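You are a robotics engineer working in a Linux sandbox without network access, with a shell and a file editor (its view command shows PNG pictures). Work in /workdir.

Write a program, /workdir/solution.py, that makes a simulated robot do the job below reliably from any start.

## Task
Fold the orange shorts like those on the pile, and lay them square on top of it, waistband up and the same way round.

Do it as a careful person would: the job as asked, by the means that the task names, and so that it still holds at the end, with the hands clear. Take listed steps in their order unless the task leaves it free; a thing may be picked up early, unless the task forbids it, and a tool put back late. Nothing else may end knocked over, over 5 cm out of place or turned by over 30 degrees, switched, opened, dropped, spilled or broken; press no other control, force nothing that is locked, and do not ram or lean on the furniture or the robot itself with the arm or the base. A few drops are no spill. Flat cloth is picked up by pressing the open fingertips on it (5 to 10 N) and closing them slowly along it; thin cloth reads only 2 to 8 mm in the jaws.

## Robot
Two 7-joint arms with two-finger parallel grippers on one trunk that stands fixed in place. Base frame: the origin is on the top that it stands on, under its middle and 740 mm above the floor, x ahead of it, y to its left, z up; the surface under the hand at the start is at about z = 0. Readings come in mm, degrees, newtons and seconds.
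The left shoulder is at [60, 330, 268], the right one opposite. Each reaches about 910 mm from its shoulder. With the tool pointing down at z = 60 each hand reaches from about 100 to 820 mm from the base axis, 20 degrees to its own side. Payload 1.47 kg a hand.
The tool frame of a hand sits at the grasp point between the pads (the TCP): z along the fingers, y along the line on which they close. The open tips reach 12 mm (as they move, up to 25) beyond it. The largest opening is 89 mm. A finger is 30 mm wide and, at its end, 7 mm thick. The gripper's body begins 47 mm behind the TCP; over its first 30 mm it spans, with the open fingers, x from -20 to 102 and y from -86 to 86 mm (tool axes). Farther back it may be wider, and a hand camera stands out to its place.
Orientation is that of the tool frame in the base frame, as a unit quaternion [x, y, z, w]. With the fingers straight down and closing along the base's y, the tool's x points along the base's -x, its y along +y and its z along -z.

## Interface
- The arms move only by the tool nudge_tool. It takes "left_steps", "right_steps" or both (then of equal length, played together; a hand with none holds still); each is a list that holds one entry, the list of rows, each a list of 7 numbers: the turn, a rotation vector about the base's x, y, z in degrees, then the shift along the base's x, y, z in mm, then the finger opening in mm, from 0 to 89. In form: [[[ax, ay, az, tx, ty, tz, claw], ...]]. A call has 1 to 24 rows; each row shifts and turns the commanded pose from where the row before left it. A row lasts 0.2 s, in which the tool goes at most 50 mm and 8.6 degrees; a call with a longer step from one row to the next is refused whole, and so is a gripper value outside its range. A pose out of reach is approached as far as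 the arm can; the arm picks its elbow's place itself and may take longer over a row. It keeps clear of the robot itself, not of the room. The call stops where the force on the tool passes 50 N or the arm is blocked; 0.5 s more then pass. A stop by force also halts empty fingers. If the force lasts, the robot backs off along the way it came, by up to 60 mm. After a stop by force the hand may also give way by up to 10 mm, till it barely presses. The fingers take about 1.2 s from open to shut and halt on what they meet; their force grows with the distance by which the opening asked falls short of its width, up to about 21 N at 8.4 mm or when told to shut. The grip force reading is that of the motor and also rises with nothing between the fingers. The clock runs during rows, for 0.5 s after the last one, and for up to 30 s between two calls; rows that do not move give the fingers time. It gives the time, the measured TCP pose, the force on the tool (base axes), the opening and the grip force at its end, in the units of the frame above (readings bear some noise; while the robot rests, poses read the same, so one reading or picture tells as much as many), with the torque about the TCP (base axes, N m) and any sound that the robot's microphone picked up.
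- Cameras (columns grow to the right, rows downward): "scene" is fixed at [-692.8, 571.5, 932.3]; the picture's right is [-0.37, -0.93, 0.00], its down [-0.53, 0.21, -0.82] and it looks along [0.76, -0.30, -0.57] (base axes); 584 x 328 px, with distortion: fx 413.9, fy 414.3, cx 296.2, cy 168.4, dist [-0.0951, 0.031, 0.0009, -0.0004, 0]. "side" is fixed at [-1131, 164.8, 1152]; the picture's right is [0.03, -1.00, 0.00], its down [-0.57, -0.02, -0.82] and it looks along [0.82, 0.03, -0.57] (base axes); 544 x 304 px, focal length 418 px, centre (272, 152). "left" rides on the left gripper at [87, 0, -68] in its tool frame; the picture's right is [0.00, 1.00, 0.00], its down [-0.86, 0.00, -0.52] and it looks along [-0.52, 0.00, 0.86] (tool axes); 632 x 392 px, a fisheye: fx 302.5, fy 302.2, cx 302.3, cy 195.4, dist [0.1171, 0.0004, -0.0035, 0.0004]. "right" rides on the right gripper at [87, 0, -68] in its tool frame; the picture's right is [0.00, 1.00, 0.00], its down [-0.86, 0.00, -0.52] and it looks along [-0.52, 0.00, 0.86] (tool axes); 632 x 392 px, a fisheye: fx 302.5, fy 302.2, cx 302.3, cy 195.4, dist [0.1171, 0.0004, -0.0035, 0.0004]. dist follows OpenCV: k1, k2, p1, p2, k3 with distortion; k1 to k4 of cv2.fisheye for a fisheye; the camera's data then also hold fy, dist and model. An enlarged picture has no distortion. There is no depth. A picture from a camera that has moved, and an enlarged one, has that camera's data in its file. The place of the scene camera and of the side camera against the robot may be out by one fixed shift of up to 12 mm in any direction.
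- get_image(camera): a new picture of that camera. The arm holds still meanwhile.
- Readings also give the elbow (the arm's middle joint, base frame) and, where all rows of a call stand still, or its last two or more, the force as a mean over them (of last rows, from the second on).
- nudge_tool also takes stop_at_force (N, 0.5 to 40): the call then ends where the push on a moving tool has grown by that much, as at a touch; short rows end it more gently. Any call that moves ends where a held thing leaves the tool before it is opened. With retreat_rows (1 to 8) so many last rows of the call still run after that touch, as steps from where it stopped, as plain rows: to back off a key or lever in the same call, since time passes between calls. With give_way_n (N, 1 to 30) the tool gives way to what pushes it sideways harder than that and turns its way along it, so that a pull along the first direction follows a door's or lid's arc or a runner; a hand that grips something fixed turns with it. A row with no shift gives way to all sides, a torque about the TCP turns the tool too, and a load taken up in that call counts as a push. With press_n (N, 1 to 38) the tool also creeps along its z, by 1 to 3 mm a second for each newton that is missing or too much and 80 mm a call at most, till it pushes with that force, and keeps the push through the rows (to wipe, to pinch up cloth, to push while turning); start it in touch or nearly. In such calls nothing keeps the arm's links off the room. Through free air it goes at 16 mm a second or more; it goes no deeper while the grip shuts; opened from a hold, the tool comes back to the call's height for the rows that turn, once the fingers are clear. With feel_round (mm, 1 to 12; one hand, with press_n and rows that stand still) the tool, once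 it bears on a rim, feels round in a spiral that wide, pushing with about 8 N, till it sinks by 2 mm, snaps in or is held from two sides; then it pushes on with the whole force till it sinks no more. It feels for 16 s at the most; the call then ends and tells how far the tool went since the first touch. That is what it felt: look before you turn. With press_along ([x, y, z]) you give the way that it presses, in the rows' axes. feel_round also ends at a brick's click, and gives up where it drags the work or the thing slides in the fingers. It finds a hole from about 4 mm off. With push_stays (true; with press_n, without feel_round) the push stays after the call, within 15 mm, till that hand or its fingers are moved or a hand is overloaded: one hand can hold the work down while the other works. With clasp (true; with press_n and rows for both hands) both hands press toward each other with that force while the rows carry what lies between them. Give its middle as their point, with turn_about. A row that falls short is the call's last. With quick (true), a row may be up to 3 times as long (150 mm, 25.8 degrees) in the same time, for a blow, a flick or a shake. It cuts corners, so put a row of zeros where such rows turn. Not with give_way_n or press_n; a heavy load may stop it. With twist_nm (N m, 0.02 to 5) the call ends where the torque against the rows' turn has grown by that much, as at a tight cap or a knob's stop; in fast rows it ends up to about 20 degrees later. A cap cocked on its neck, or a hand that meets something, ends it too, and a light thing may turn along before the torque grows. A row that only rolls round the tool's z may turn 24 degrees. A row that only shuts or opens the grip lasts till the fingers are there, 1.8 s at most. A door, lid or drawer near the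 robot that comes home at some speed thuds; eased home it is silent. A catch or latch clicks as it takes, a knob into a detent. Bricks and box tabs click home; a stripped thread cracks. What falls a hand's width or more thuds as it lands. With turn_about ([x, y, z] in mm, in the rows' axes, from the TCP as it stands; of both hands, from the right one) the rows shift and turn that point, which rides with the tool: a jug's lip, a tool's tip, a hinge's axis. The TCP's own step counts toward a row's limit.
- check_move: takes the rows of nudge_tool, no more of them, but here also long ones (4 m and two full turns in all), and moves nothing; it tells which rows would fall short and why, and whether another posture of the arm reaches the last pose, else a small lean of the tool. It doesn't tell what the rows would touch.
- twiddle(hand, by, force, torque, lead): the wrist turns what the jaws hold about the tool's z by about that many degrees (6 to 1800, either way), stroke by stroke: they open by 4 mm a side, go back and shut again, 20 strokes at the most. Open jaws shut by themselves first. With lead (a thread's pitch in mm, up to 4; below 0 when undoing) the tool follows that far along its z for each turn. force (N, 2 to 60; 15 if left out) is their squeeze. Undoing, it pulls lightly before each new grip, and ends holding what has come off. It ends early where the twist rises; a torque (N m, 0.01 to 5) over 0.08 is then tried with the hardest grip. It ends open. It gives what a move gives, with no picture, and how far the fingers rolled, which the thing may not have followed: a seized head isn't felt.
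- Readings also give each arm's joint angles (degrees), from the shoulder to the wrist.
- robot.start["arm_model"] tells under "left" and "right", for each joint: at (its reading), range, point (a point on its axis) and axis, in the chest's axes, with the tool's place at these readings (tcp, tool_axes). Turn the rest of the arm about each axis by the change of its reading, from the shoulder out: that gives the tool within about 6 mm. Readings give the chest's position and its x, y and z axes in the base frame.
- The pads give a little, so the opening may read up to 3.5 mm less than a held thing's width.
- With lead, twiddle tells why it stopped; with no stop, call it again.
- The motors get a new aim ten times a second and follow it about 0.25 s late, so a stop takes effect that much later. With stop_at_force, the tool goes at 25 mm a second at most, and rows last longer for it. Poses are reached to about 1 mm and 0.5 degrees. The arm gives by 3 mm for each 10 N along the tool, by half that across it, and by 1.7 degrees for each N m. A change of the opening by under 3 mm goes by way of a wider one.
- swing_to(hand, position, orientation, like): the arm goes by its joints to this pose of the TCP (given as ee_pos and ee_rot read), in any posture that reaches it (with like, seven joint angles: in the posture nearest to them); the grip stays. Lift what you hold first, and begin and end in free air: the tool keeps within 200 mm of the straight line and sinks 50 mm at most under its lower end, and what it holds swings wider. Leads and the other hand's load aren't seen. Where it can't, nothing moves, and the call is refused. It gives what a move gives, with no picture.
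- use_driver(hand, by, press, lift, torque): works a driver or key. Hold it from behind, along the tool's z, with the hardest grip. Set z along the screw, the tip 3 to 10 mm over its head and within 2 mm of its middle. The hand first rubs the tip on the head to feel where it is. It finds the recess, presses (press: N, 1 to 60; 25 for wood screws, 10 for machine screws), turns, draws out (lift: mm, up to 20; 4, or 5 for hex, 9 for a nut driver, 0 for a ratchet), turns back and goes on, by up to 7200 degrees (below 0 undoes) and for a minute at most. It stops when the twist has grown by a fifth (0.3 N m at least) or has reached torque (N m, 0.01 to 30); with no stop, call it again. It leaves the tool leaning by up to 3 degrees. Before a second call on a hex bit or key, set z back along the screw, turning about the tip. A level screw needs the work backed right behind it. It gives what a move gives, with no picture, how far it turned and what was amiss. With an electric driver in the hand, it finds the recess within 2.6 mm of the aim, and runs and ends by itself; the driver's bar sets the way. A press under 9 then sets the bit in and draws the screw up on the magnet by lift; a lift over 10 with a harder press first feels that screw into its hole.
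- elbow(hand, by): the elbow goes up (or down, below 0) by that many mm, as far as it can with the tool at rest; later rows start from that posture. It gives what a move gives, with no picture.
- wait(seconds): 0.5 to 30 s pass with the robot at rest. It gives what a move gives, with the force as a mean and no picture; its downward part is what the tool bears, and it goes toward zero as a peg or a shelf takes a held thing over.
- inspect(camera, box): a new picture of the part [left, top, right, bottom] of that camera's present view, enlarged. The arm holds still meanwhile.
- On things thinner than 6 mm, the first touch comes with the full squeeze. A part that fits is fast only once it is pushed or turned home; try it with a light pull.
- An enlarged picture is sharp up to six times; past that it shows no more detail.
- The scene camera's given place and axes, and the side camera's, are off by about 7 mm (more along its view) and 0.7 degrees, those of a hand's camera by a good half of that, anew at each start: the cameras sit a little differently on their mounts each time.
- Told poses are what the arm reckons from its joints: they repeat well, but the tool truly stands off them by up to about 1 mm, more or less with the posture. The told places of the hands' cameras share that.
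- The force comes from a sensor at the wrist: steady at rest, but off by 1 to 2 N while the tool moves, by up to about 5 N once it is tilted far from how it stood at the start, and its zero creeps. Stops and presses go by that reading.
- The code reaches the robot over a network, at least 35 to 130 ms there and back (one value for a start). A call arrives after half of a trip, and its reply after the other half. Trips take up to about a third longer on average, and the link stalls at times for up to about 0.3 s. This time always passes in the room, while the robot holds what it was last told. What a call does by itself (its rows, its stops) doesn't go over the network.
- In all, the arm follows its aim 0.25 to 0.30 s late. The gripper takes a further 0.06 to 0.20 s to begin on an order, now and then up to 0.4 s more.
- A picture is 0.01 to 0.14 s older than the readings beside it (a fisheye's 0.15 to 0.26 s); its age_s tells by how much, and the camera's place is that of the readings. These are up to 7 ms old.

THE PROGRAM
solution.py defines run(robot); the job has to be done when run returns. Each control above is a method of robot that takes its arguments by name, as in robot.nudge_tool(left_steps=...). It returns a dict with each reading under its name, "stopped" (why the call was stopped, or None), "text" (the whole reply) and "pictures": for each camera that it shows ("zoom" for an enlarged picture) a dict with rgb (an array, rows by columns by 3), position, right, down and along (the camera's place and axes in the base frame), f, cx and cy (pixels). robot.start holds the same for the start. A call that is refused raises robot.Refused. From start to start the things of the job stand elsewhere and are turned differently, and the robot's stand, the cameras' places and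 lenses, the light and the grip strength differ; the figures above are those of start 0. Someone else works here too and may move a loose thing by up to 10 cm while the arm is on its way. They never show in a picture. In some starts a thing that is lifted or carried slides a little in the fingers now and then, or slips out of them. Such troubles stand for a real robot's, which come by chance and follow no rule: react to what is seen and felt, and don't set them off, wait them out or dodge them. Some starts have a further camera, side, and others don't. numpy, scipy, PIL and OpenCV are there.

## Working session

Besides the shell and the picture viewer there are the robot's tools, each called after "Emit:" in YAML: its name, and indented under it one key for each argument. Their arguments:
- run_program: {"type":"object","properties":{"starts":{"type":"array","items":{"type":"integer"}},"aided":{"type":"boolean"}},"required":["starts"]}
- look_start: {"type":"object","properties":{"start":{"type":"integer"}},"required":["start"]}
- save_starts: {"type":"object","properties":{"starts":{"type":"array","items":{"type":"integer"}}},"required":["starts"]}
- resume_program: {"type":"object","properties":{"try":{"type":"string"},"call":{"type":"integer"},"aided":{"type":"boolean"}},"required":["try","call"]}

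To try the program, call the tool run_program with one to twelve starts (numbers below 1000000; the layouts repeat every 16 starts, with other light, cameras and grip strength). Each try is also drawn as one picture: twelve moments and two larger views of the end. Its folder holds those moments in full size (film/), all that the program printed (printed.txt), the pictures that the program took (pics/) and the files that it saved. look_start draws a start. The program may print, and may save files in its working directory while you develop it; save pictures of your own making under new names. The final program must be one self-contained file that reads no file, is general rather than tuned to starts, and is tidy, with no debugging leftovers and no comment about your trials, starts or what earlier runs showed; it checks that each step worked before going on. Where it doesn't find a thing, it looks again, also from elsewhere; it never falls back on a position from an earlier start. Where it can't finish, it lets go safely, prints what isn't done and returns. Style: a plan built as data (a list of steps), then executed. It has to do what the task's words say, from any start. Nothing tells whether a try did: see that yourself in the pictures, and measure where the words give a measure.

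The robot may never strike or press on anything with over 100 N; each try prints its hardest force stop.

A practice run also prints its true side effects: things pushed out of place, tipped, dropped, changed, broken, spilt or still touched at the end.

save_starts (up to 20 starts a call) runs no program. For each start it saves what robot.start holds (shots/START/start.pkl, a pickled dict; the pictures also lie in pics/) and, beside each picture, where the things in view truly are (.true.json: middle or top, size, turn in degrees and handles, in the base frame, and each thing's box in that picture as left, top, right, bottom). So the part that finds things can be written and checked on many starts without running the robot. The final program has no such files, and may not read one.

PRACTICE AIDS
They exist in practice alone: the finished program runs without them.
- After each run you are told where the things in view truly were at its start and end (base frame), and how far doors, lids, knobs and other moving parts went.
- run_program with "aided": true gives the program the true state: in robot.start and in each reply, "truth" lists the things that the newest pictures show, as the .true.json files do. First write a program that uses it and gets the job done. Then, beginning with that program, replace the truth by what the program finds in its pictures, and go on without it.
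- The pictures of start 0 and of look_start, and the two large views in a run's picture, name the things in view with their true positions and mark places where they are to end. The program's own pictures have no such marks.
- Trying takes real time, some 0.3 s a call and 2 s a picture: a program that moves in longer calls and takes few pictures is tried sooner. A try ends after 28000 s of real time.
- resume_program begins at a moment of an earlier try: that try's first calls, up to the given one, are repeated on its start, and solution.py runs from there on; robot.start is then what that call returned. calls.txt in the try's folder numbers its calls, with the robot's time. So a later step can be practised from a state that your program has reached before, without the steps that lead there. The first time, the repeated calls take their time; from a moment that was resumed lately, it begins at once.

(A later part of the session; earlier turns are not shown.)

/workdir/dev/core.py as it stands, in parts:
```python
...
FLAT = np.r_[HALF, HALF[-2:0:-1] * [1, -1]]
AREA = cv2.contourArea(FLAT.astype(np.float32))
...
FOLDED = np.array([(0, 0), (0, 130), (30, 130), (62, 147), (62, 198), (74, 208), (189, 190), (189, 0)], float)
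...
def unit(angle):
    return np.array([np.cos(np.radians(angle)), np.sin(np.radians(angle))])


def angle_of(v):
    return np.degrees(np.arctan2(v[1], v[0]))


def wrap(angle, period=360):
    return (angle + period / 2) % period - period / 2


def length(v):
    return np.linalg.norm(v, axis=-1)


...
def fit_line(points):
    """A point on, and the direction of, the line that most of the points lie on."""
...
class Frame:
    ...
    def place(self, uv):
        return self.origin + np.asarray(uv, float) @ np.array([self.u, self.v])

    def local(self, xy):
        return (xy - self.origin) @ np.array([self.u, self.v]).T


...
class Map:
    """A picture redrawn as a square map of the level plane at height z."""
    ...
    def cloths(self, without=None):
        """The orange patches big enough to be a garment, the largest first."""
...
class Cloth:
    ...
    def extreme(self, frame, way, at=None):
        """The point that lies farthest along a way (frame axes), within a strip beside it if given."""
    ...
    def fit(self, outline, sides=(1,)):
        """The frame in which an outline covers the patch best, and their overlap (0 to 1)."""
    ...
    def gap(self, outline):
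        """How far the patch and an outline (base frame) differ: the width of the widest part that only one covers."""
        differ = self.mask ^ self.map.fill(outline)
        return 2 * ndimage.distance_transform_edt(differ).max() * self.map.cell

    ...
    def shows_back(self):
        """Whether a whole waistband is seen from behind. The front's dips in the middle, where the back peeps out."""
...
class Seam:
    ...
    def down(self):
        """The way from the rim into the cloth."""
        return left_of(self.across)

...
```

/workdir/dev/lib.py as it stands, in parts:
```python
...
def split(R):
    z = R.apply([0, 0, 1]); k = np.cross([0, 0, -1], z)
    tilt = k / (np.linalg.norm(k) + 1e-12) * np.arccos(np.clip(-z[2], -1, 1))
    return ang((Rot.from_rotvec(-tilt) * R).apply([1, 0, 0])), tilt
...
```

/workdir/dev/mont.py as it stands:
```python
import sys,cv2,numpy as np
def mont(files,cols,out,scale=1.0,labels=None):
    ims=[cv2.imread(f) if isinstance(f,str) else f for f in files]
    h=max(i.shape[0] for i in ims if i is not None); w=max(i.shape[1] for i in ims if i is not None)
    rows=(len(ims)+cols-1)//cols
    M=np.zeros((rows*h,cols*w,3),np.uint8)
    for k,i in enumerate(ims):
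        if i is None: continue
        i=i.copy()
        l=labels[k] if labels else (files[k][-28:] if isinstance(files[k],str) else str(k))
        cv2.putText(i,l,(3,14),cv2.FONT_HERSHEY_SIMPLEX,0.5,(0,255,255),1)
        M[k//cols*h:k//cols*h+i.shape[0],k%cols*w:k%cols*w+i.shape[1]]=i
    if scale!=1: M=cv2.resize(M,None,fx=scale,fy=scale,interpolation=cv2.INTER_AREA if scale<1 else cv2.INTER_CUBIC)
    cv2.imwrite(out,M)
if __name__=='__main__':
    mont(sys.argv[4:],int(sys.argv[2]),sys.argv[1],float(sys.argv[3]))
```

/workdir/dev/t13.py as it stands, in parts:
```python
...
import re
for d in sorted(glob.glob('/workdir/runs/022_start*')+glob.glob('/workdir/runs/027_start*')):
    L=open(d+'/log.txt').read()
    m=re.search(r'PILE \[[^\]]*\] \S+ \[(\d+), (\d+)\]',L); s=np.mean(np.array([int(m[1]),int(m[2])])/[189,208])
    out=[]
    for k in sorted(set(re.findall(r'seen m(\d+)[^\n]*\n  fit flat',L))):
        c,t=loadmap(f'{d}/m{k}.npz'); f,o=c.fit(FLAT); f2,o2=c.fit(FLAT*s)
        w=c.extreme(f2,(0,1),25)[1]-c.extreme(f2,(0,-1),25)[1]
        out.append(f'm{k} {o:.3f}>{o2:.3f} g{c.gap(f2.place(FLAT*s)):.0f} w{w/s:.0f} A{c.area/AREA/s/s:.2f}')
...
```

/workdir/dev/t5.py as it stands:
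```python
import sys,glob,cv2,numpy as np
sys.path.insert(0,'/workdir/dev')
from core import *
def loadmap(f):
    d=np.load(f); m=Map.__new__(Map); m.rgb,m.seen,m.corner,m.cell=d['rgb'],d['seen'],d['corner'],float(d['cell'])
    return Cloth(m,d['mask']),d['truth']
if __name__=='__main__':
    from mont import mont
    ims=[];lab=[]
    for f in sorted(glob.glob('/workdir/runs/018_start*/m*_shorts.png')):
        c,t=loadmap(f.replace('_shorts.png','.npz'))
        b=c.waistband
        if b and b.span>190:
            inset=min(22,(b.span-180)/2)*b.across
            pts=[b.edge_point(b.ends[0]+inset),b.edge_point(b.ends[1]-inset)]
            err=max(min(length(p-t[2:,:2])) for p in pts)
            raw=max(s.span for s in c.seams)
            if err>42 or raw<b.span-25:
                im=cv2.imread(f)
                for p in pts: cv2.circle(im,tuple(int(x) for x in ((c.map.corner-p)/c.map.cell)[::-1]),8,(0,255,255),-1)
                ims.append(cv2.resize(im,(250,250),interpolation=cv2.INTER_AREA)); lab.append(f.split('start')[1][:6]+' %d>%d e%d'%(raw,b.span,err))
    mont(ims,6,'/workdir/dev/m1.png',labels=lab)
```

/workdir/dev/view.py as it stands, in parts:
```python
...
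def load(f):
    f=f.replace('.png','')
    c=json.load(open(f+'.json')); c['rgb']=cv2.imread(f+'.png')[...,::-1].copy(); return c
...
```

```bash
cd /workdir/dev; cat > t14.py <<'E'
import sys,glob,json,cv2,numpy as np
from PIL import Image
sys.path.insert(0,'/workdir/dev')
from core import *
from mont import mont
def pic(f):
    p=json.load(open(f[:-4]+'.json')); p['rgb']=np.array(Image.open(f).convert('RGB')); return p
ims=[];lab=[]
for d in sorted(glob.glob(f'/workdir/runs/{sys.argv[1]}_start*')):
    fs=sorted(glob.glob(d+'/pics/*_zoom.png'))
    last=pic(fs[-1]); at=np.array(last['position'][:2])
    same=[f for f in fs[:-1] if length(np.array(json.load(open(f[:-4]+'.json'))['position'][:2])-at)<15]
    before=pic(same[-1])
    c=at-[25,0]
    b=Map(before,c,170,46,1.0).cloths()[0]; a=Map(last,c,170,58,1.0).cloths()[0]
    f,_=b.fit(FOLDED,(1,-1)); ub,ua=f.local(b.rim),f.local(a.rim)
    over=np.r_[ub.min(0)-ua.min(0),ua.max(0)-ub.max(0)]
    print(d[-3:],len(fs),same[-1][-12:],fs[-1][-12:],'pile',np.ptp(ub,axis=0).round(),'now',np.ptp(ua,axis=0).round(),'overhang waist,seam,fold,side',over.round())
    im=a.map.rgb[...,::-1].copy()
    for p in b.rim[::6]: cv2.circle(im,tuple(int(x) for x in ((a.map.corner-p)/a.map.cell)[::-1]),1,(255,255,255),-1)
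    ims.append(cv2.resize(im,(374,374),interpolation=cv2.INTER_CUBIC)); lab.append(d[-3:])
mont(ims,4,'/workdir/dev/m1.png',labels=lab)
E
python3 t14.py 030; cmp ../solution.py core.py && echo same; cat ../runs/030_start*/printed.txt | sort | uniq -c
```

```text
103 14 150_zoom.png 176_zoom.png pile [193. 209.] now [196. 203.] overhang waist,seam,fold,side [ 2. -2.  1. -4.]
104 25 292_zoom.png 315_zoom.png pile [197. 214.] now [199. 206.] overhang waist,seam,fold,side [ 9. -1. -6. -7.]
105 41 559_zoom.png 582_zoom.png pile [195. 211.] now [202. 208.] overhang waist,seam,fold,side [ 4.  2.  3. -4.]
106 18 216_zoom.png 241_zoom.png pile [197. 213.] now [201. 216.] overhang waist,seam,fold,side [-1.  0.  5.  3.]
108 22 263_zoom.png 286_zoom.png pile [199. 218.] now [204. 215.] overhang waist,seam,fold,side [-0. -2.  5. -1.]
112 16 193_zoom.png 217_zoom.png pile [194. 210.] now [193. 214.] overhang waist,seam,fold,side [ 1.  2. -3.  2.]
113 15 169_zoom.png 194_zoom.png pile [194. 209.] now [199. 203.] overhang waist,seam,fold,side [ 3. -3.  2. -3.]
114 14 151_zoom.png 177_zoom.png pile [193. 208.] now [198. 206.] overhang waist,seam,fold,side [ 8. -0. -3. -2.]
116 20 244_zoom.png 269_zoom.png pile [192. 207.] now [203. 207.] overhang waist,seam,fold,side [-1.  1. 11. -2.]
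118 12 120_zoom.png 146_zoom.png pile [193. 209.] now [201. 203.] overhang waist,seam,fold,side [ 5. -3.  2. -3.]
126 14 156_zoom.png 182_zoom.png pile [193. 210.] now [207. 212.] overhang waist,seam,fold,side [ 6. -3.  8.  5.]
127 24 310_zoom.png 333_zoom.png pile [194. 211.] now [195. 204.] overhang waist,seam,fold,side [-1. -2.  2. -6.]
same
     12 The shorts lie folded on the pile.
      1 lay them on the pile: the folded shorts are not the shape of those on the pile
      1 open the shorts out: the cloth slipped out of the fingers
```

View /workdir/dev/m1.png

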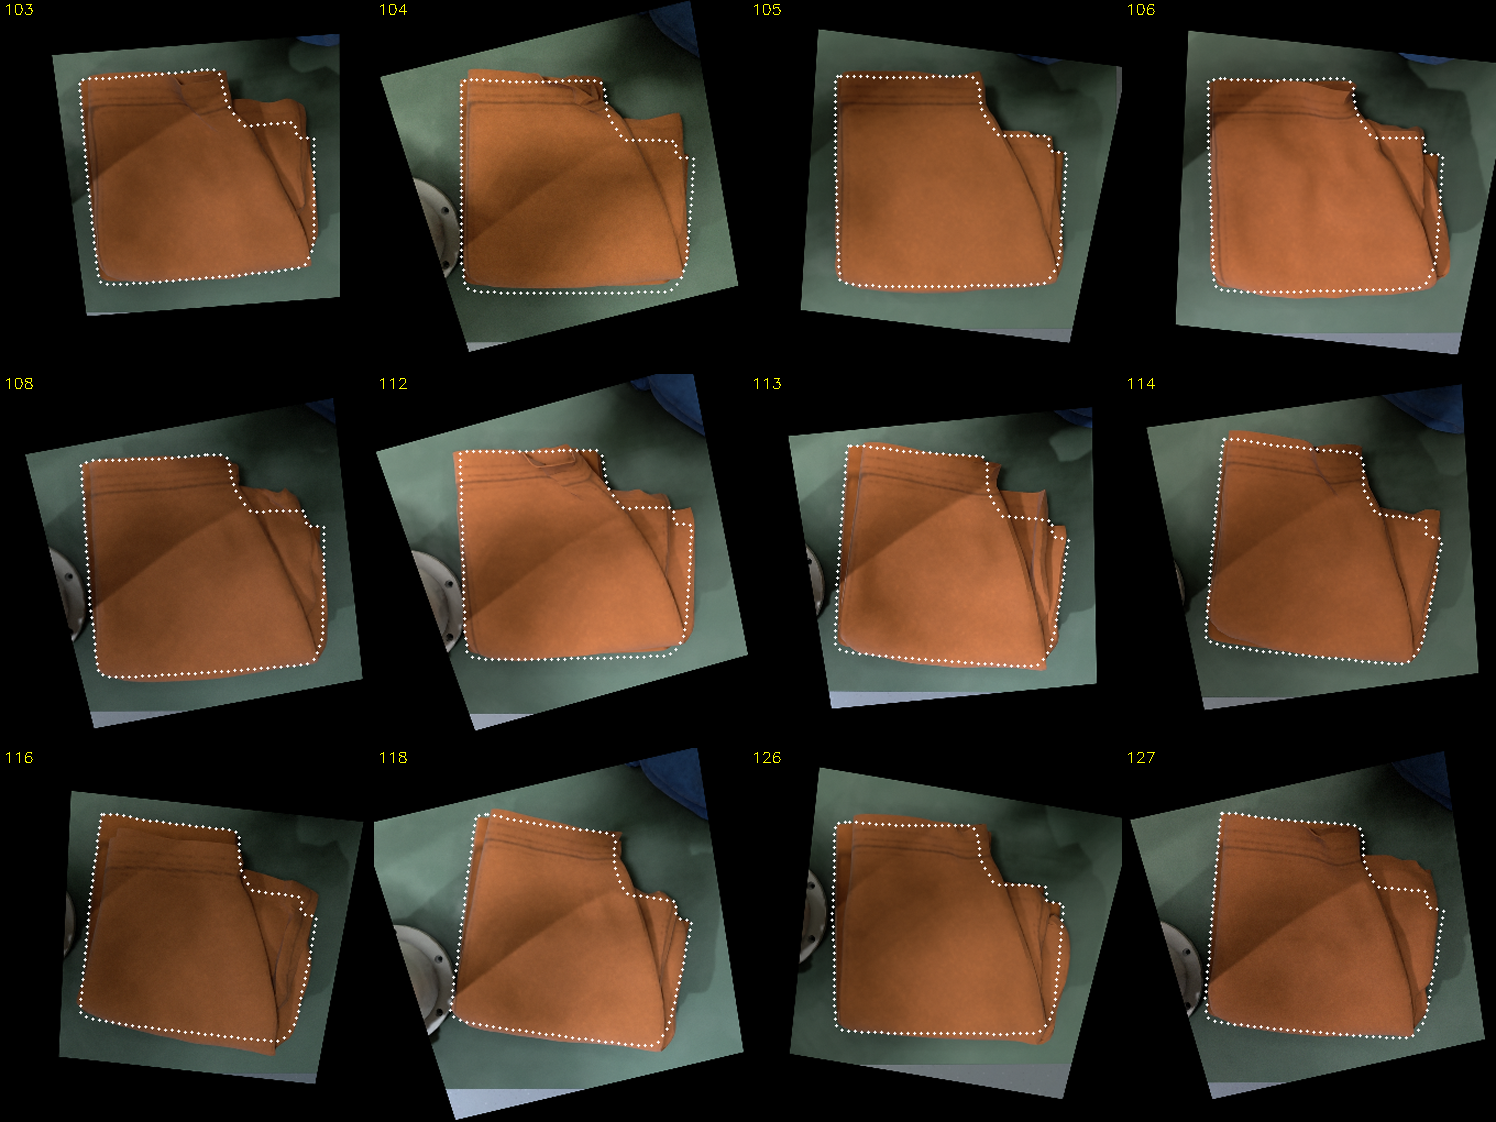

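```bash
cd /workdir/dev; cat > t15.py <<'E'
import sys,glob,json,cv2,numpy as np
from PIL import Image
sys.path.insert(0,'/workdir/dev')
from core import *
from mont import mont
def pic(f):
    p=json.load(open(f[:-4]+'.json')); p['rgb']=np.array(Image.open(f).convert('RGB')); return p
ims=[];lab=[]
for f in sorted(glob.glob(f'/workdir/runs/{sys.argv[1]}/pics/*_zoom.png'))[int(sys.argv[4]):]:
    p=pic(f)
    if p['position'][2]<430: continue
    c0=Map(p,np.array(p['position'][:2]),480,6,2.5).cloths()
    if not c0: continue
    lo,hi=c0[0].rim.min(0),c0[0].rim.max(0)
    c=Map(p,(lo+hi)/2,(hi-lo).max()/2+30,6,1.0).cloths()[0]
    b=c.waistband; fr,o=c.fit(FLAT)
    S=int(sys.argv[3])
    ims.append(cv2.resize(c.map.rgb[...,::-1],(S,S),interpolation=cv2.INTER_AREA))
    lab.append(f"{f[-12:-9]} b{round(b.span) if b else '-'} {'BACK' if c.shows_back() else ''} {o:.2f} g{c.gap(fr.place(FLAT)):.0f}")
mont(ims,int(sys.argv[2]),sys.argv[5],labels=lab)
E
python3 t15.py 030_start116 4 370 8 m1.png; python3 t15.py 030_start105 7 215 0 m2.png
```

```text
(no output)
```

View /workdir/dev/m1.png

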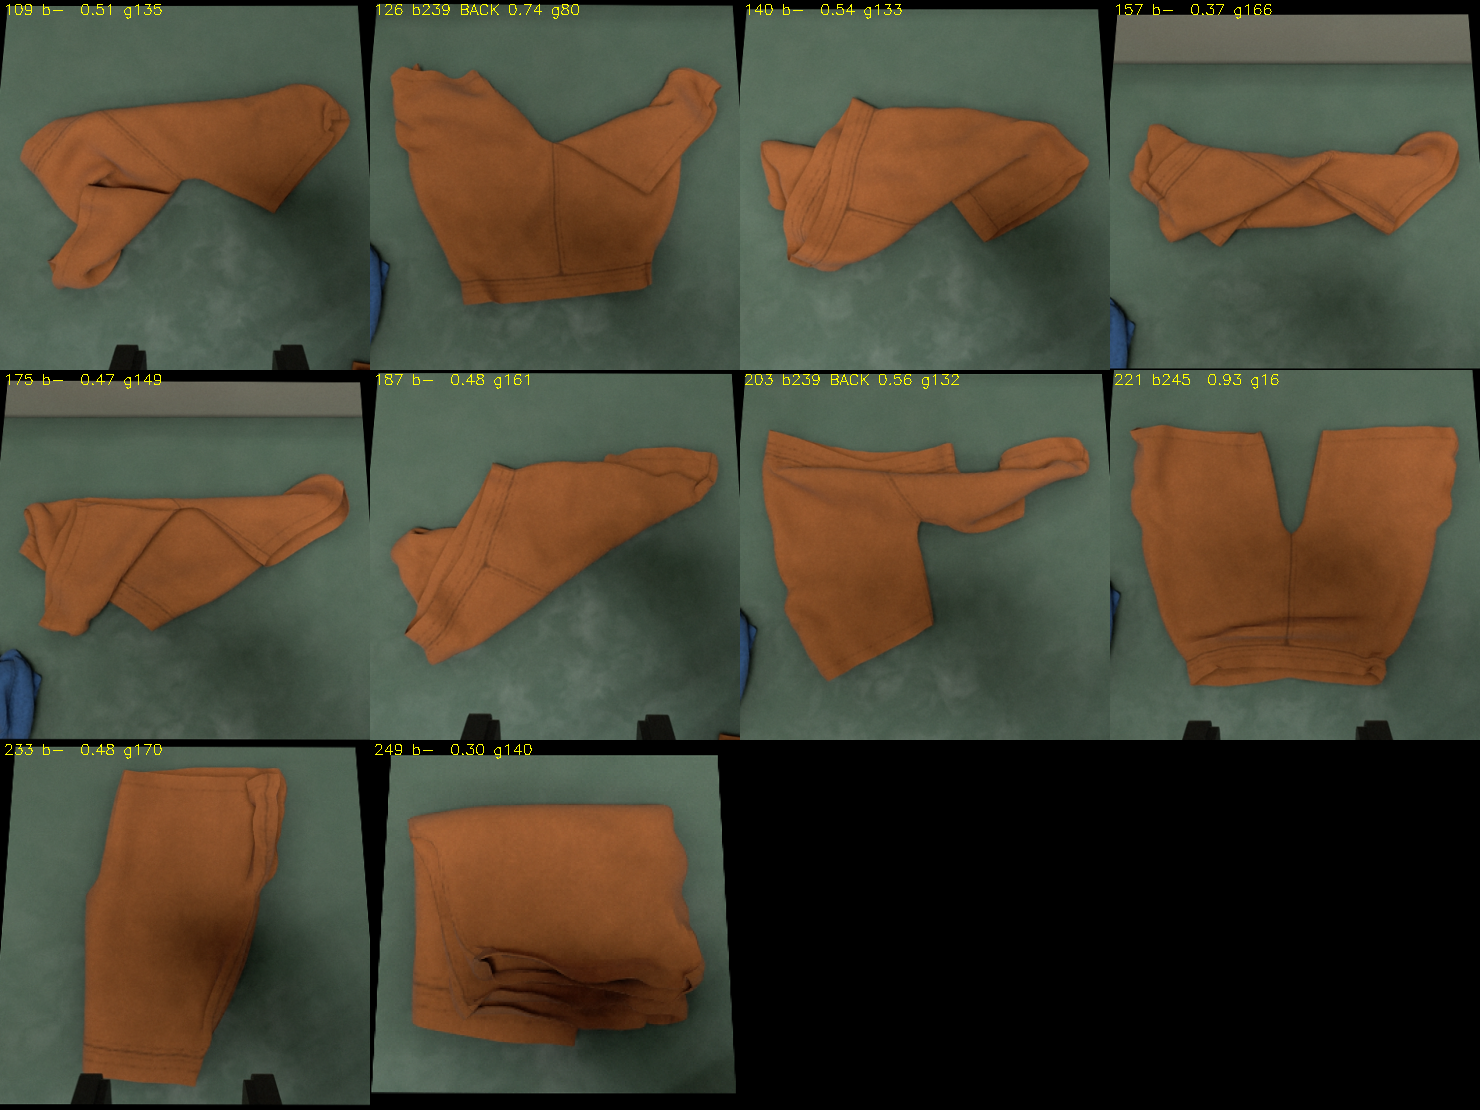

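View /workdir/dev/m2.png

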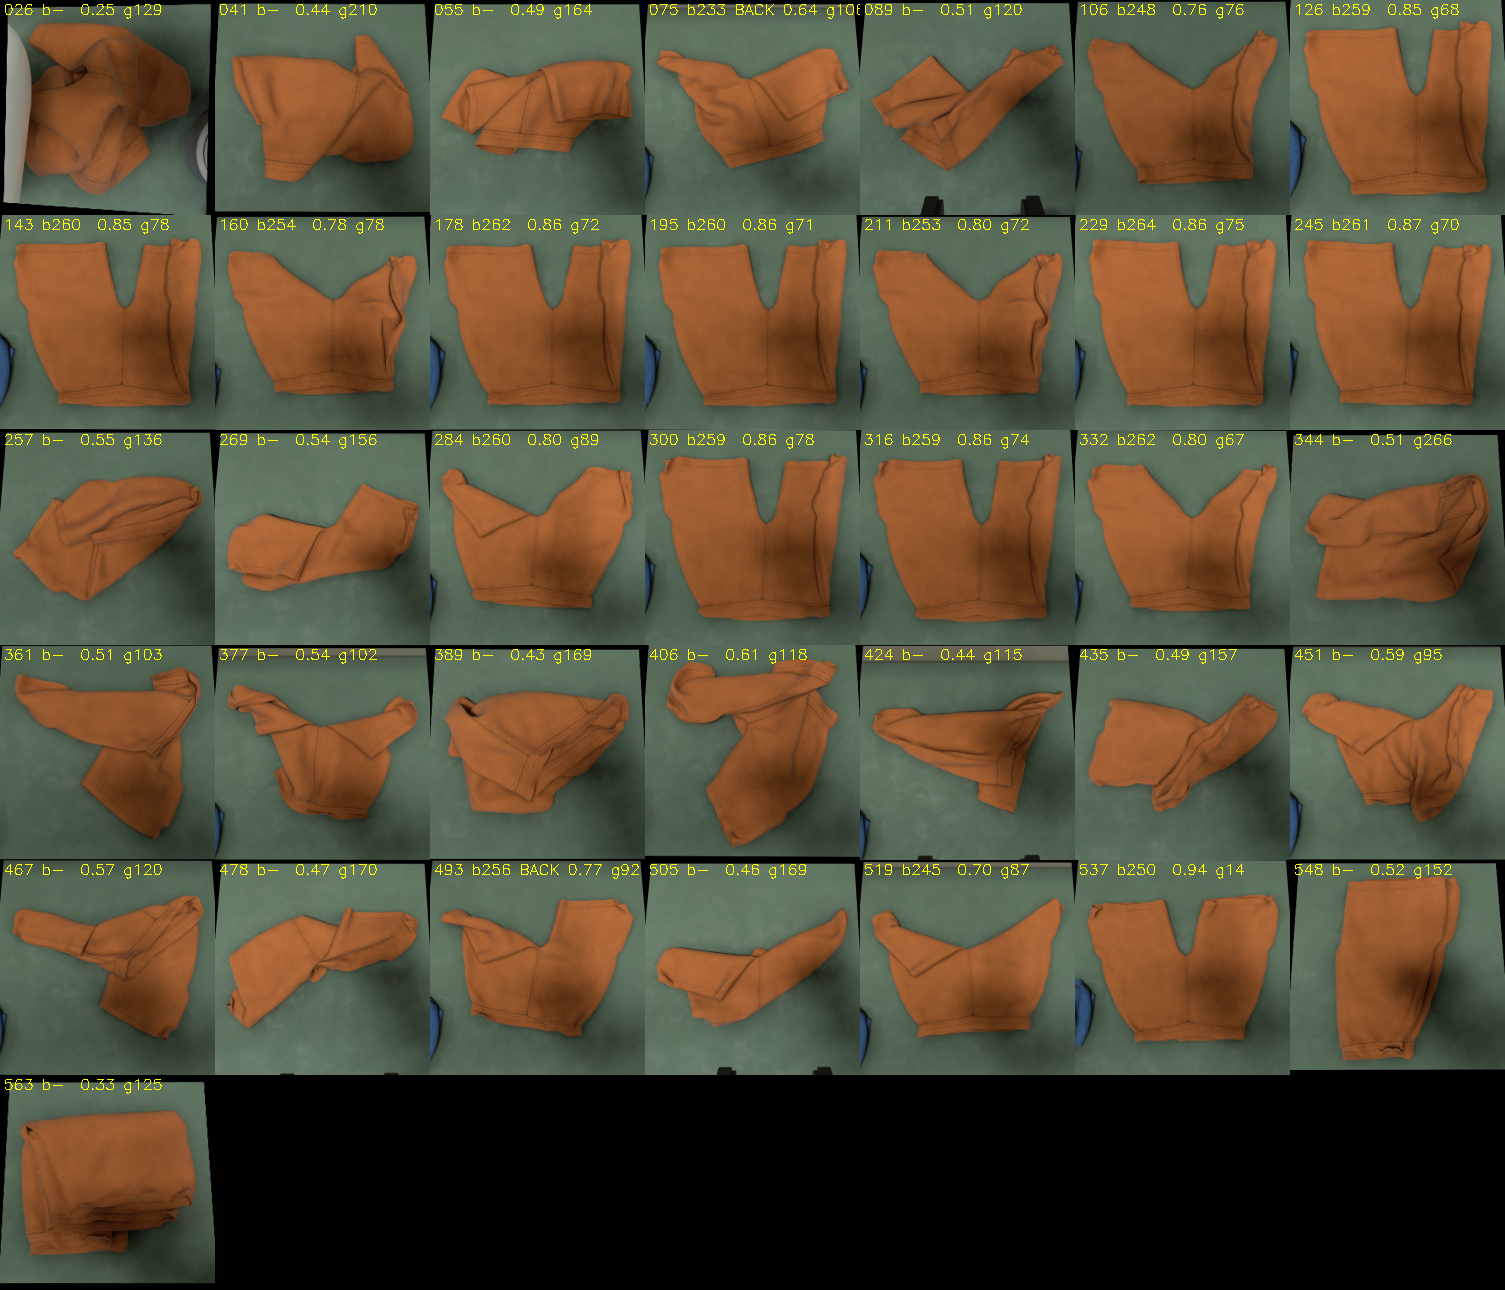

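```bash
cd /workdir/dev; cat > t16.py <<'E'
from t5 import *
import re,json
from PIL import Image
def pic(f):
    p=json.load(open(f[:-4]+'.json')); p['rgb']=np.array(Image.open(f).convert('RGB')); return p
def report(tag,c,s):
    f,o=c.fit(FLAT*s)
    if o<0.915: return
    L=np.mean([c.extreme(f,(1,0),v)[0]-c.extreme(f,(-1,0),v)[0] for v in (-80,80)])/s
    uv=f.local(c.rim); k=uv[(np.abs(uv[:,1])<25)&(uv[:,0]>100)]
    seat=(k[:,0].min()-np.mean([c.extreme(f,(-1,0),v)[0] for v in (-80,80)]))/s
    print(tag,f'o{o:.3f} g{c.gap(f.place(FLAT*s)):.0f} L{L:.0f} seat{seat:.0f} A{c.area/AREA/s/s:.3f}','BACK' if c.shows_back() else '')
for d in sorted(glob.glob('/workdir/runs/027_start*')+glob.glob('/workdir/runs/028_start*')):
    T=open(d+'/log.txt').read()
    m=re.search(r'PILE \[[^\]]*\] \S+ \[(\d+), (\d+)\]',T); s=np.mean(np.array([int(m[1]),int(m[2])])/[189,208])
    for k in sorted(set(re.findall(r'seen m(\d+)[^\n]*\n  fit flat',T))): report(d[-3:]+' m'+k,loadmap(f'{d}/m{k}.npz')[0],s)
for d in sorted(glob.glob('/workdir/runs/030_start*')):
    fs=sorted(glob.glob(d+'/pics/*_zoom.png'))
    p=pic(fs[-3]); b=Map(p,np.array(p['position'][:2])-[25,0],170,46,1.0).cloths()[0]
    f,_=b.fit(FOLDED,(1,-1)); uv=f.local(b.rim)
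    dep=np.median(uv[(uv[:,0]>165)&(uv[:,1]>15)&(uv[:,1]<170),0])-np.median(uv[(uv[:,0]<25)&(uv[:,1]>15)&(uv[:,1]<115),0])
    s=dep/189
    p=pic(fs[-5]); c0=Map(p,np.array(p['position'][:2]),480,6,2.5).cloths()[0]; lo,hi=c0.rim.min(0),c0.rim.max(0)
    report(d[-3:]+f' s{s:.3f}',Map(p,(lo+hi)/2,(hi-lo).max()/2+30,6,1.0).cloths()[0],s)
E
python3 t16.py
```

```text
t64 m09 o0.961 g10 L317 seat189 A1.019 
t65 m10 o0.962 g10 L314 seat188 A1.022 
t66 m15 o0.932 g18 L315 seat187 A0.968 
t66 m17 o0.948 g10 L315 seat189 A0.995 
t66 m18 o0.949 g10 L314 seat186 A1.005 
t68 m13 o0.952 g12 L315 seat187 A1.003 
t68 m15 o0.950 g10 L314 seat186 A1.002 
t69 m10 o0.958 g9 L315 seat187 A1.010 
t69 m22 o0.950 g14 L312 seat182 A1.011 
t70 m11 o0.930 g13 L310 seat186 A0.976 
t70 m12 o0.949 g12 L312 seat187 A0.998 
t71 m15 o0.955 g10 L314 seat189 A0.998 
t72 m15 o0.951 g12 L315 seat188 A1.003 
t73 m11 o0.947 g10 L310 seat186 A0.991 
t76 m10 o0.955 g11 L312 seat187 A1.005 
t77 m10 o0.955 g10 L316 seat189 A1.015 
t80 m09 o0.958 g10 L319 seat189 A1.003 
t81 m11 o0.935 g13 L314 seat186 A0.976 
t81 m21 o0.951 g15 L314 seat188 A1.006 
t82 m18 o0.943 g20 L314 seat188 A0.993 
t82 m20 o0.950 g18 L310 seat183 A1.010 
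t83 m12 o0.952 g10 L314 seat188 A1.013 
t84 m11 o0.951 g12 L314 seat187 A1.004 
t85 m15 o0.937 g13 L311 seat187 A0.968 
t86 m13 o0.945 g16 L313 seat186 A0.985 
t91 m10 o0.956 g10 L316 seat190 A1.014 
t93 m13 o0.938 g16 L310 seat184 A0.980 
t94 m10 o0.917 g16 L308 seat181 A0.957 
t94 m12 o0.948 g13 L312 seat185 A0.995 
t95 m10 o0.951 g10 L315 seat191 A1.001 
103 s1.000 o0.940 g12 L316 seat185 A0.986 
104 s1.020 o0.937 g15 L309 seat182 A0.976 
105 s1.009 o0.935 g14 L309 seat185 A0.978 
106 s1.021 o0.918 g14 L313 seat185 A0.965 
108 s1.044 o0.937 g12 L308 seat183 A0.972 
112 s1.003 o0.926 g19 L310 seat181 A0.974 
113 s0.997 o0.939 g16 L314 seat187 A0.987 
114 s0.996 o0.934 g12 L313 seat189 A0.977 
116 s0.994 o0.938 g14 L316 seat187 A0.978 
118 s0.998 o0.947 g10 L314 seat186 A0.993 
126 s1.001 o0.938 g14 L316 seat187 A0.990 
127 s1.008 o0.934 g14 L313 seat186 A0.977 
```

```bash
cd /workdir/dev; cat > t17.py <<'E'
from t5 import *
import re,json
from PIL import Image
def pic(f):
    p=json.load(open(f[:-4]+'.json')); p['rgb']=np.array(Image.open(f).convert('RGB')); return p
def frame_of(c):
    f,_=c.fit(FOLDED,(1,)); uv=f.local(c.rim)
    lines=[fit_line(c.rim[(uv[:,0]>15)&(uv[:,0]<170)&(uv[:,1]<30)]),fit_line(c.rim[(uv[:,0]<25)&(uv[:,1]>15)&(uv[:,1]<115)]),fit_line(c.rim[(uv[:,0]>165)&(uv[:,1]>15)&(uv[:,1]<170)])]
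    f=replace(f,u=unit(angle_of(f.u)+np.mean([wrap(angle_of(a)-angle_of(f.u),90) for _,a in lines])))
    s,w,_=(f.local(p) for p,_ in lines)
    return replace(f,origin=f.place((w[0],s[1])))
for d in sorted(glob.glob('/workdir/runs/02[278]_start*')+glob.glob('/workdir/runs/030_start*')):
    if 'lie folded' not in open(d+'/printed.txt').read(): continue
    fs=sorted(glob.glob(d+'/pics/*_zoom.png'))
    last=pic(fs[-1]); at=np.array(last['position'][:2])
    pk=max(i for i,f in enumerate(fs) if abs(json.load(open(f[:-4]+'.json'))['position'][2]-440)<8)
    c=at-[25,0]
    b=Map(pic(fs[pk-1]),c,150,46,1.0).cloths()[0]; a=Map(last,c,150,58,1.0).cloths()[0]
    f=frame_of(b)
    out=sorted({(round(s.span),*np.rint(f.local(s.ends[np.argsort(f.local(s.ends)[:,1])])[:,0]).astype(int).tolist()) for s in a.seams if s.span>70 and s.down@f.u>0.98},reverse=True)
    print(d.split('/')[-1],out[:4])
E
python3 t17.py
```

```text
022_start35 [(129, 49, 27), (126, 47, 27), (85, 45, 36)]
022_start36 [(130, 27, 26), (127, 27, 26), (118, 25, 26)]
022_start37 [(139, 50, 29), (139, 50, 28), (134, 50, 36), (134, 50, 29)]
022_start39 [(141, 47, 57), (129, 47, 31), (102, 47, 33), (78, 27, 33)]
022_start40 [(136, 47, 28), (136, 46, 28), (133, 48, 28), (131, 46, 34)]
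022_start41 [(126, 51, 32), (126, 51, 31), (119, 48, 31)]
022_start42 [(138, 53, 43), (127, 31, 31), (124, 41, 31), (123, 27, 31)]
022_start43 [(147, 51, 72), (131, 51, 42), (122, 29, 29), (111, 34, 29)]
022_start44 [(128, 52, 35), (128, 51, 35), (116, 36, 25), (106, 49, 40)]
022_start46 [(132, 29, 23), (122, 20, 21), (116, 20, 22), (109, 20, 24)]
027_start64 [(133, 28, 30), (132, 28, 29), (129, 28, 30), (127, 28, 29)]
027_start65 [(130, 34, 24), (125, 34, 30), (121, 34, 30), (80, 35, 24)]
027_start70 [(127, 31, 35), (127, 31, 30), (126, 31, 35), (116, 31, 38)]
027_start71 [(122, 27, 26), (119, 27, 26), (87, 26, 33)]
027_start72 [(134, 25, 26), (133, 25, 26), (128, 24, 29), (106, 24, 29)]
027_start73 [(134, 35, 32), (128, 35, 36), (115, 35, 39), (88, 35, 34)]
027_start76 [(129, 25, 22), (123, 25, 22), (123, 24, 22)]
027_start77 [(138, 29, 40), (136, 29, 32), (128, 28, 40)]
028_start80 [(130, 28, 29), (126, 26, 30), (105, 26, 45), (91, 28, 29)]
028_start81 [(134, 27, 35), (129, 27, 19), (125, 25, 37)]
028_start82 [(123, 26, 33), (122, 25, 39), (120, 26, 19), (116, 25, 39)]
028_start83 [(141, 28, 34), (140, 28, 35), (128, 29, 24), (73, 28, 34)]
028_start84 [(136, 27, 32), (134, 27, 35), (123, 27, 23), (118, 22, 35)]
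028_start85 [(128, 28, 29), (126, 28, 36)]
028_start86 [(125, 31, 29), (123, 31, 28), (117, 30, 36)]
028_start91 [(134, 32, 35), (132, 32, 35), (131, 31, 33), (123, 31, 33)]
028_start93 [(128, 33, 35), (127, 33, 34), (124, 31, 38), (105, 31, 42)]
028_start94 [(131, 28, 34), (130, 28, 34), (114, 25, 34)]
028_start95 [(130, 27, 30), (129, 27, 30), (125, 28, 24), (121, 26, 30)]
030_start103 [(132, 25, 30), (129, 25, 35), (127, 25, 36), (93, 24, 41)]
030_start104 [(120, 21, 16), (118, 21, 27), (118, 20, 27), (117, 20, 16)]
030_start105 [(130, 24, 25), (127, 24, 25), (122, 23, 25), (118, 24, 25)]
030_start106 [(132, 29, 32), (125, 28, 35), (115, 28, 36)]
030_start108 [(137, 30, 29), (136, 30, 28), (131, 31, 29), (126, 30, 27)]
030_start112 [(120, 28, 29), (103, 27, 10), (101, 28, 15), (86, 28, 26)]
030_start113 [(134, 27, 29), (133, 26, 33), (132, 26, 27), (117, 24, 34)]
030_start114 [(121, 20, 24), (118, 20, 10), (91, 20, 25)]
030_start116 [(126, 49, 35), (125, 49, 34), (120, 25, 27), (118, 48, 40)]
030_start118 [(125, 30, 22), (121, 20, 22), (120, 20, 22), (105, 20, 25)]
030_start126 [(136, 28, 28), (124, 22, 28), (122, 19, 28), (105, 20, 30)]
030_start127 [(125, 29, 33), (124, 30, 26), (124, 28, 33), (109, 27, 39)]
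```

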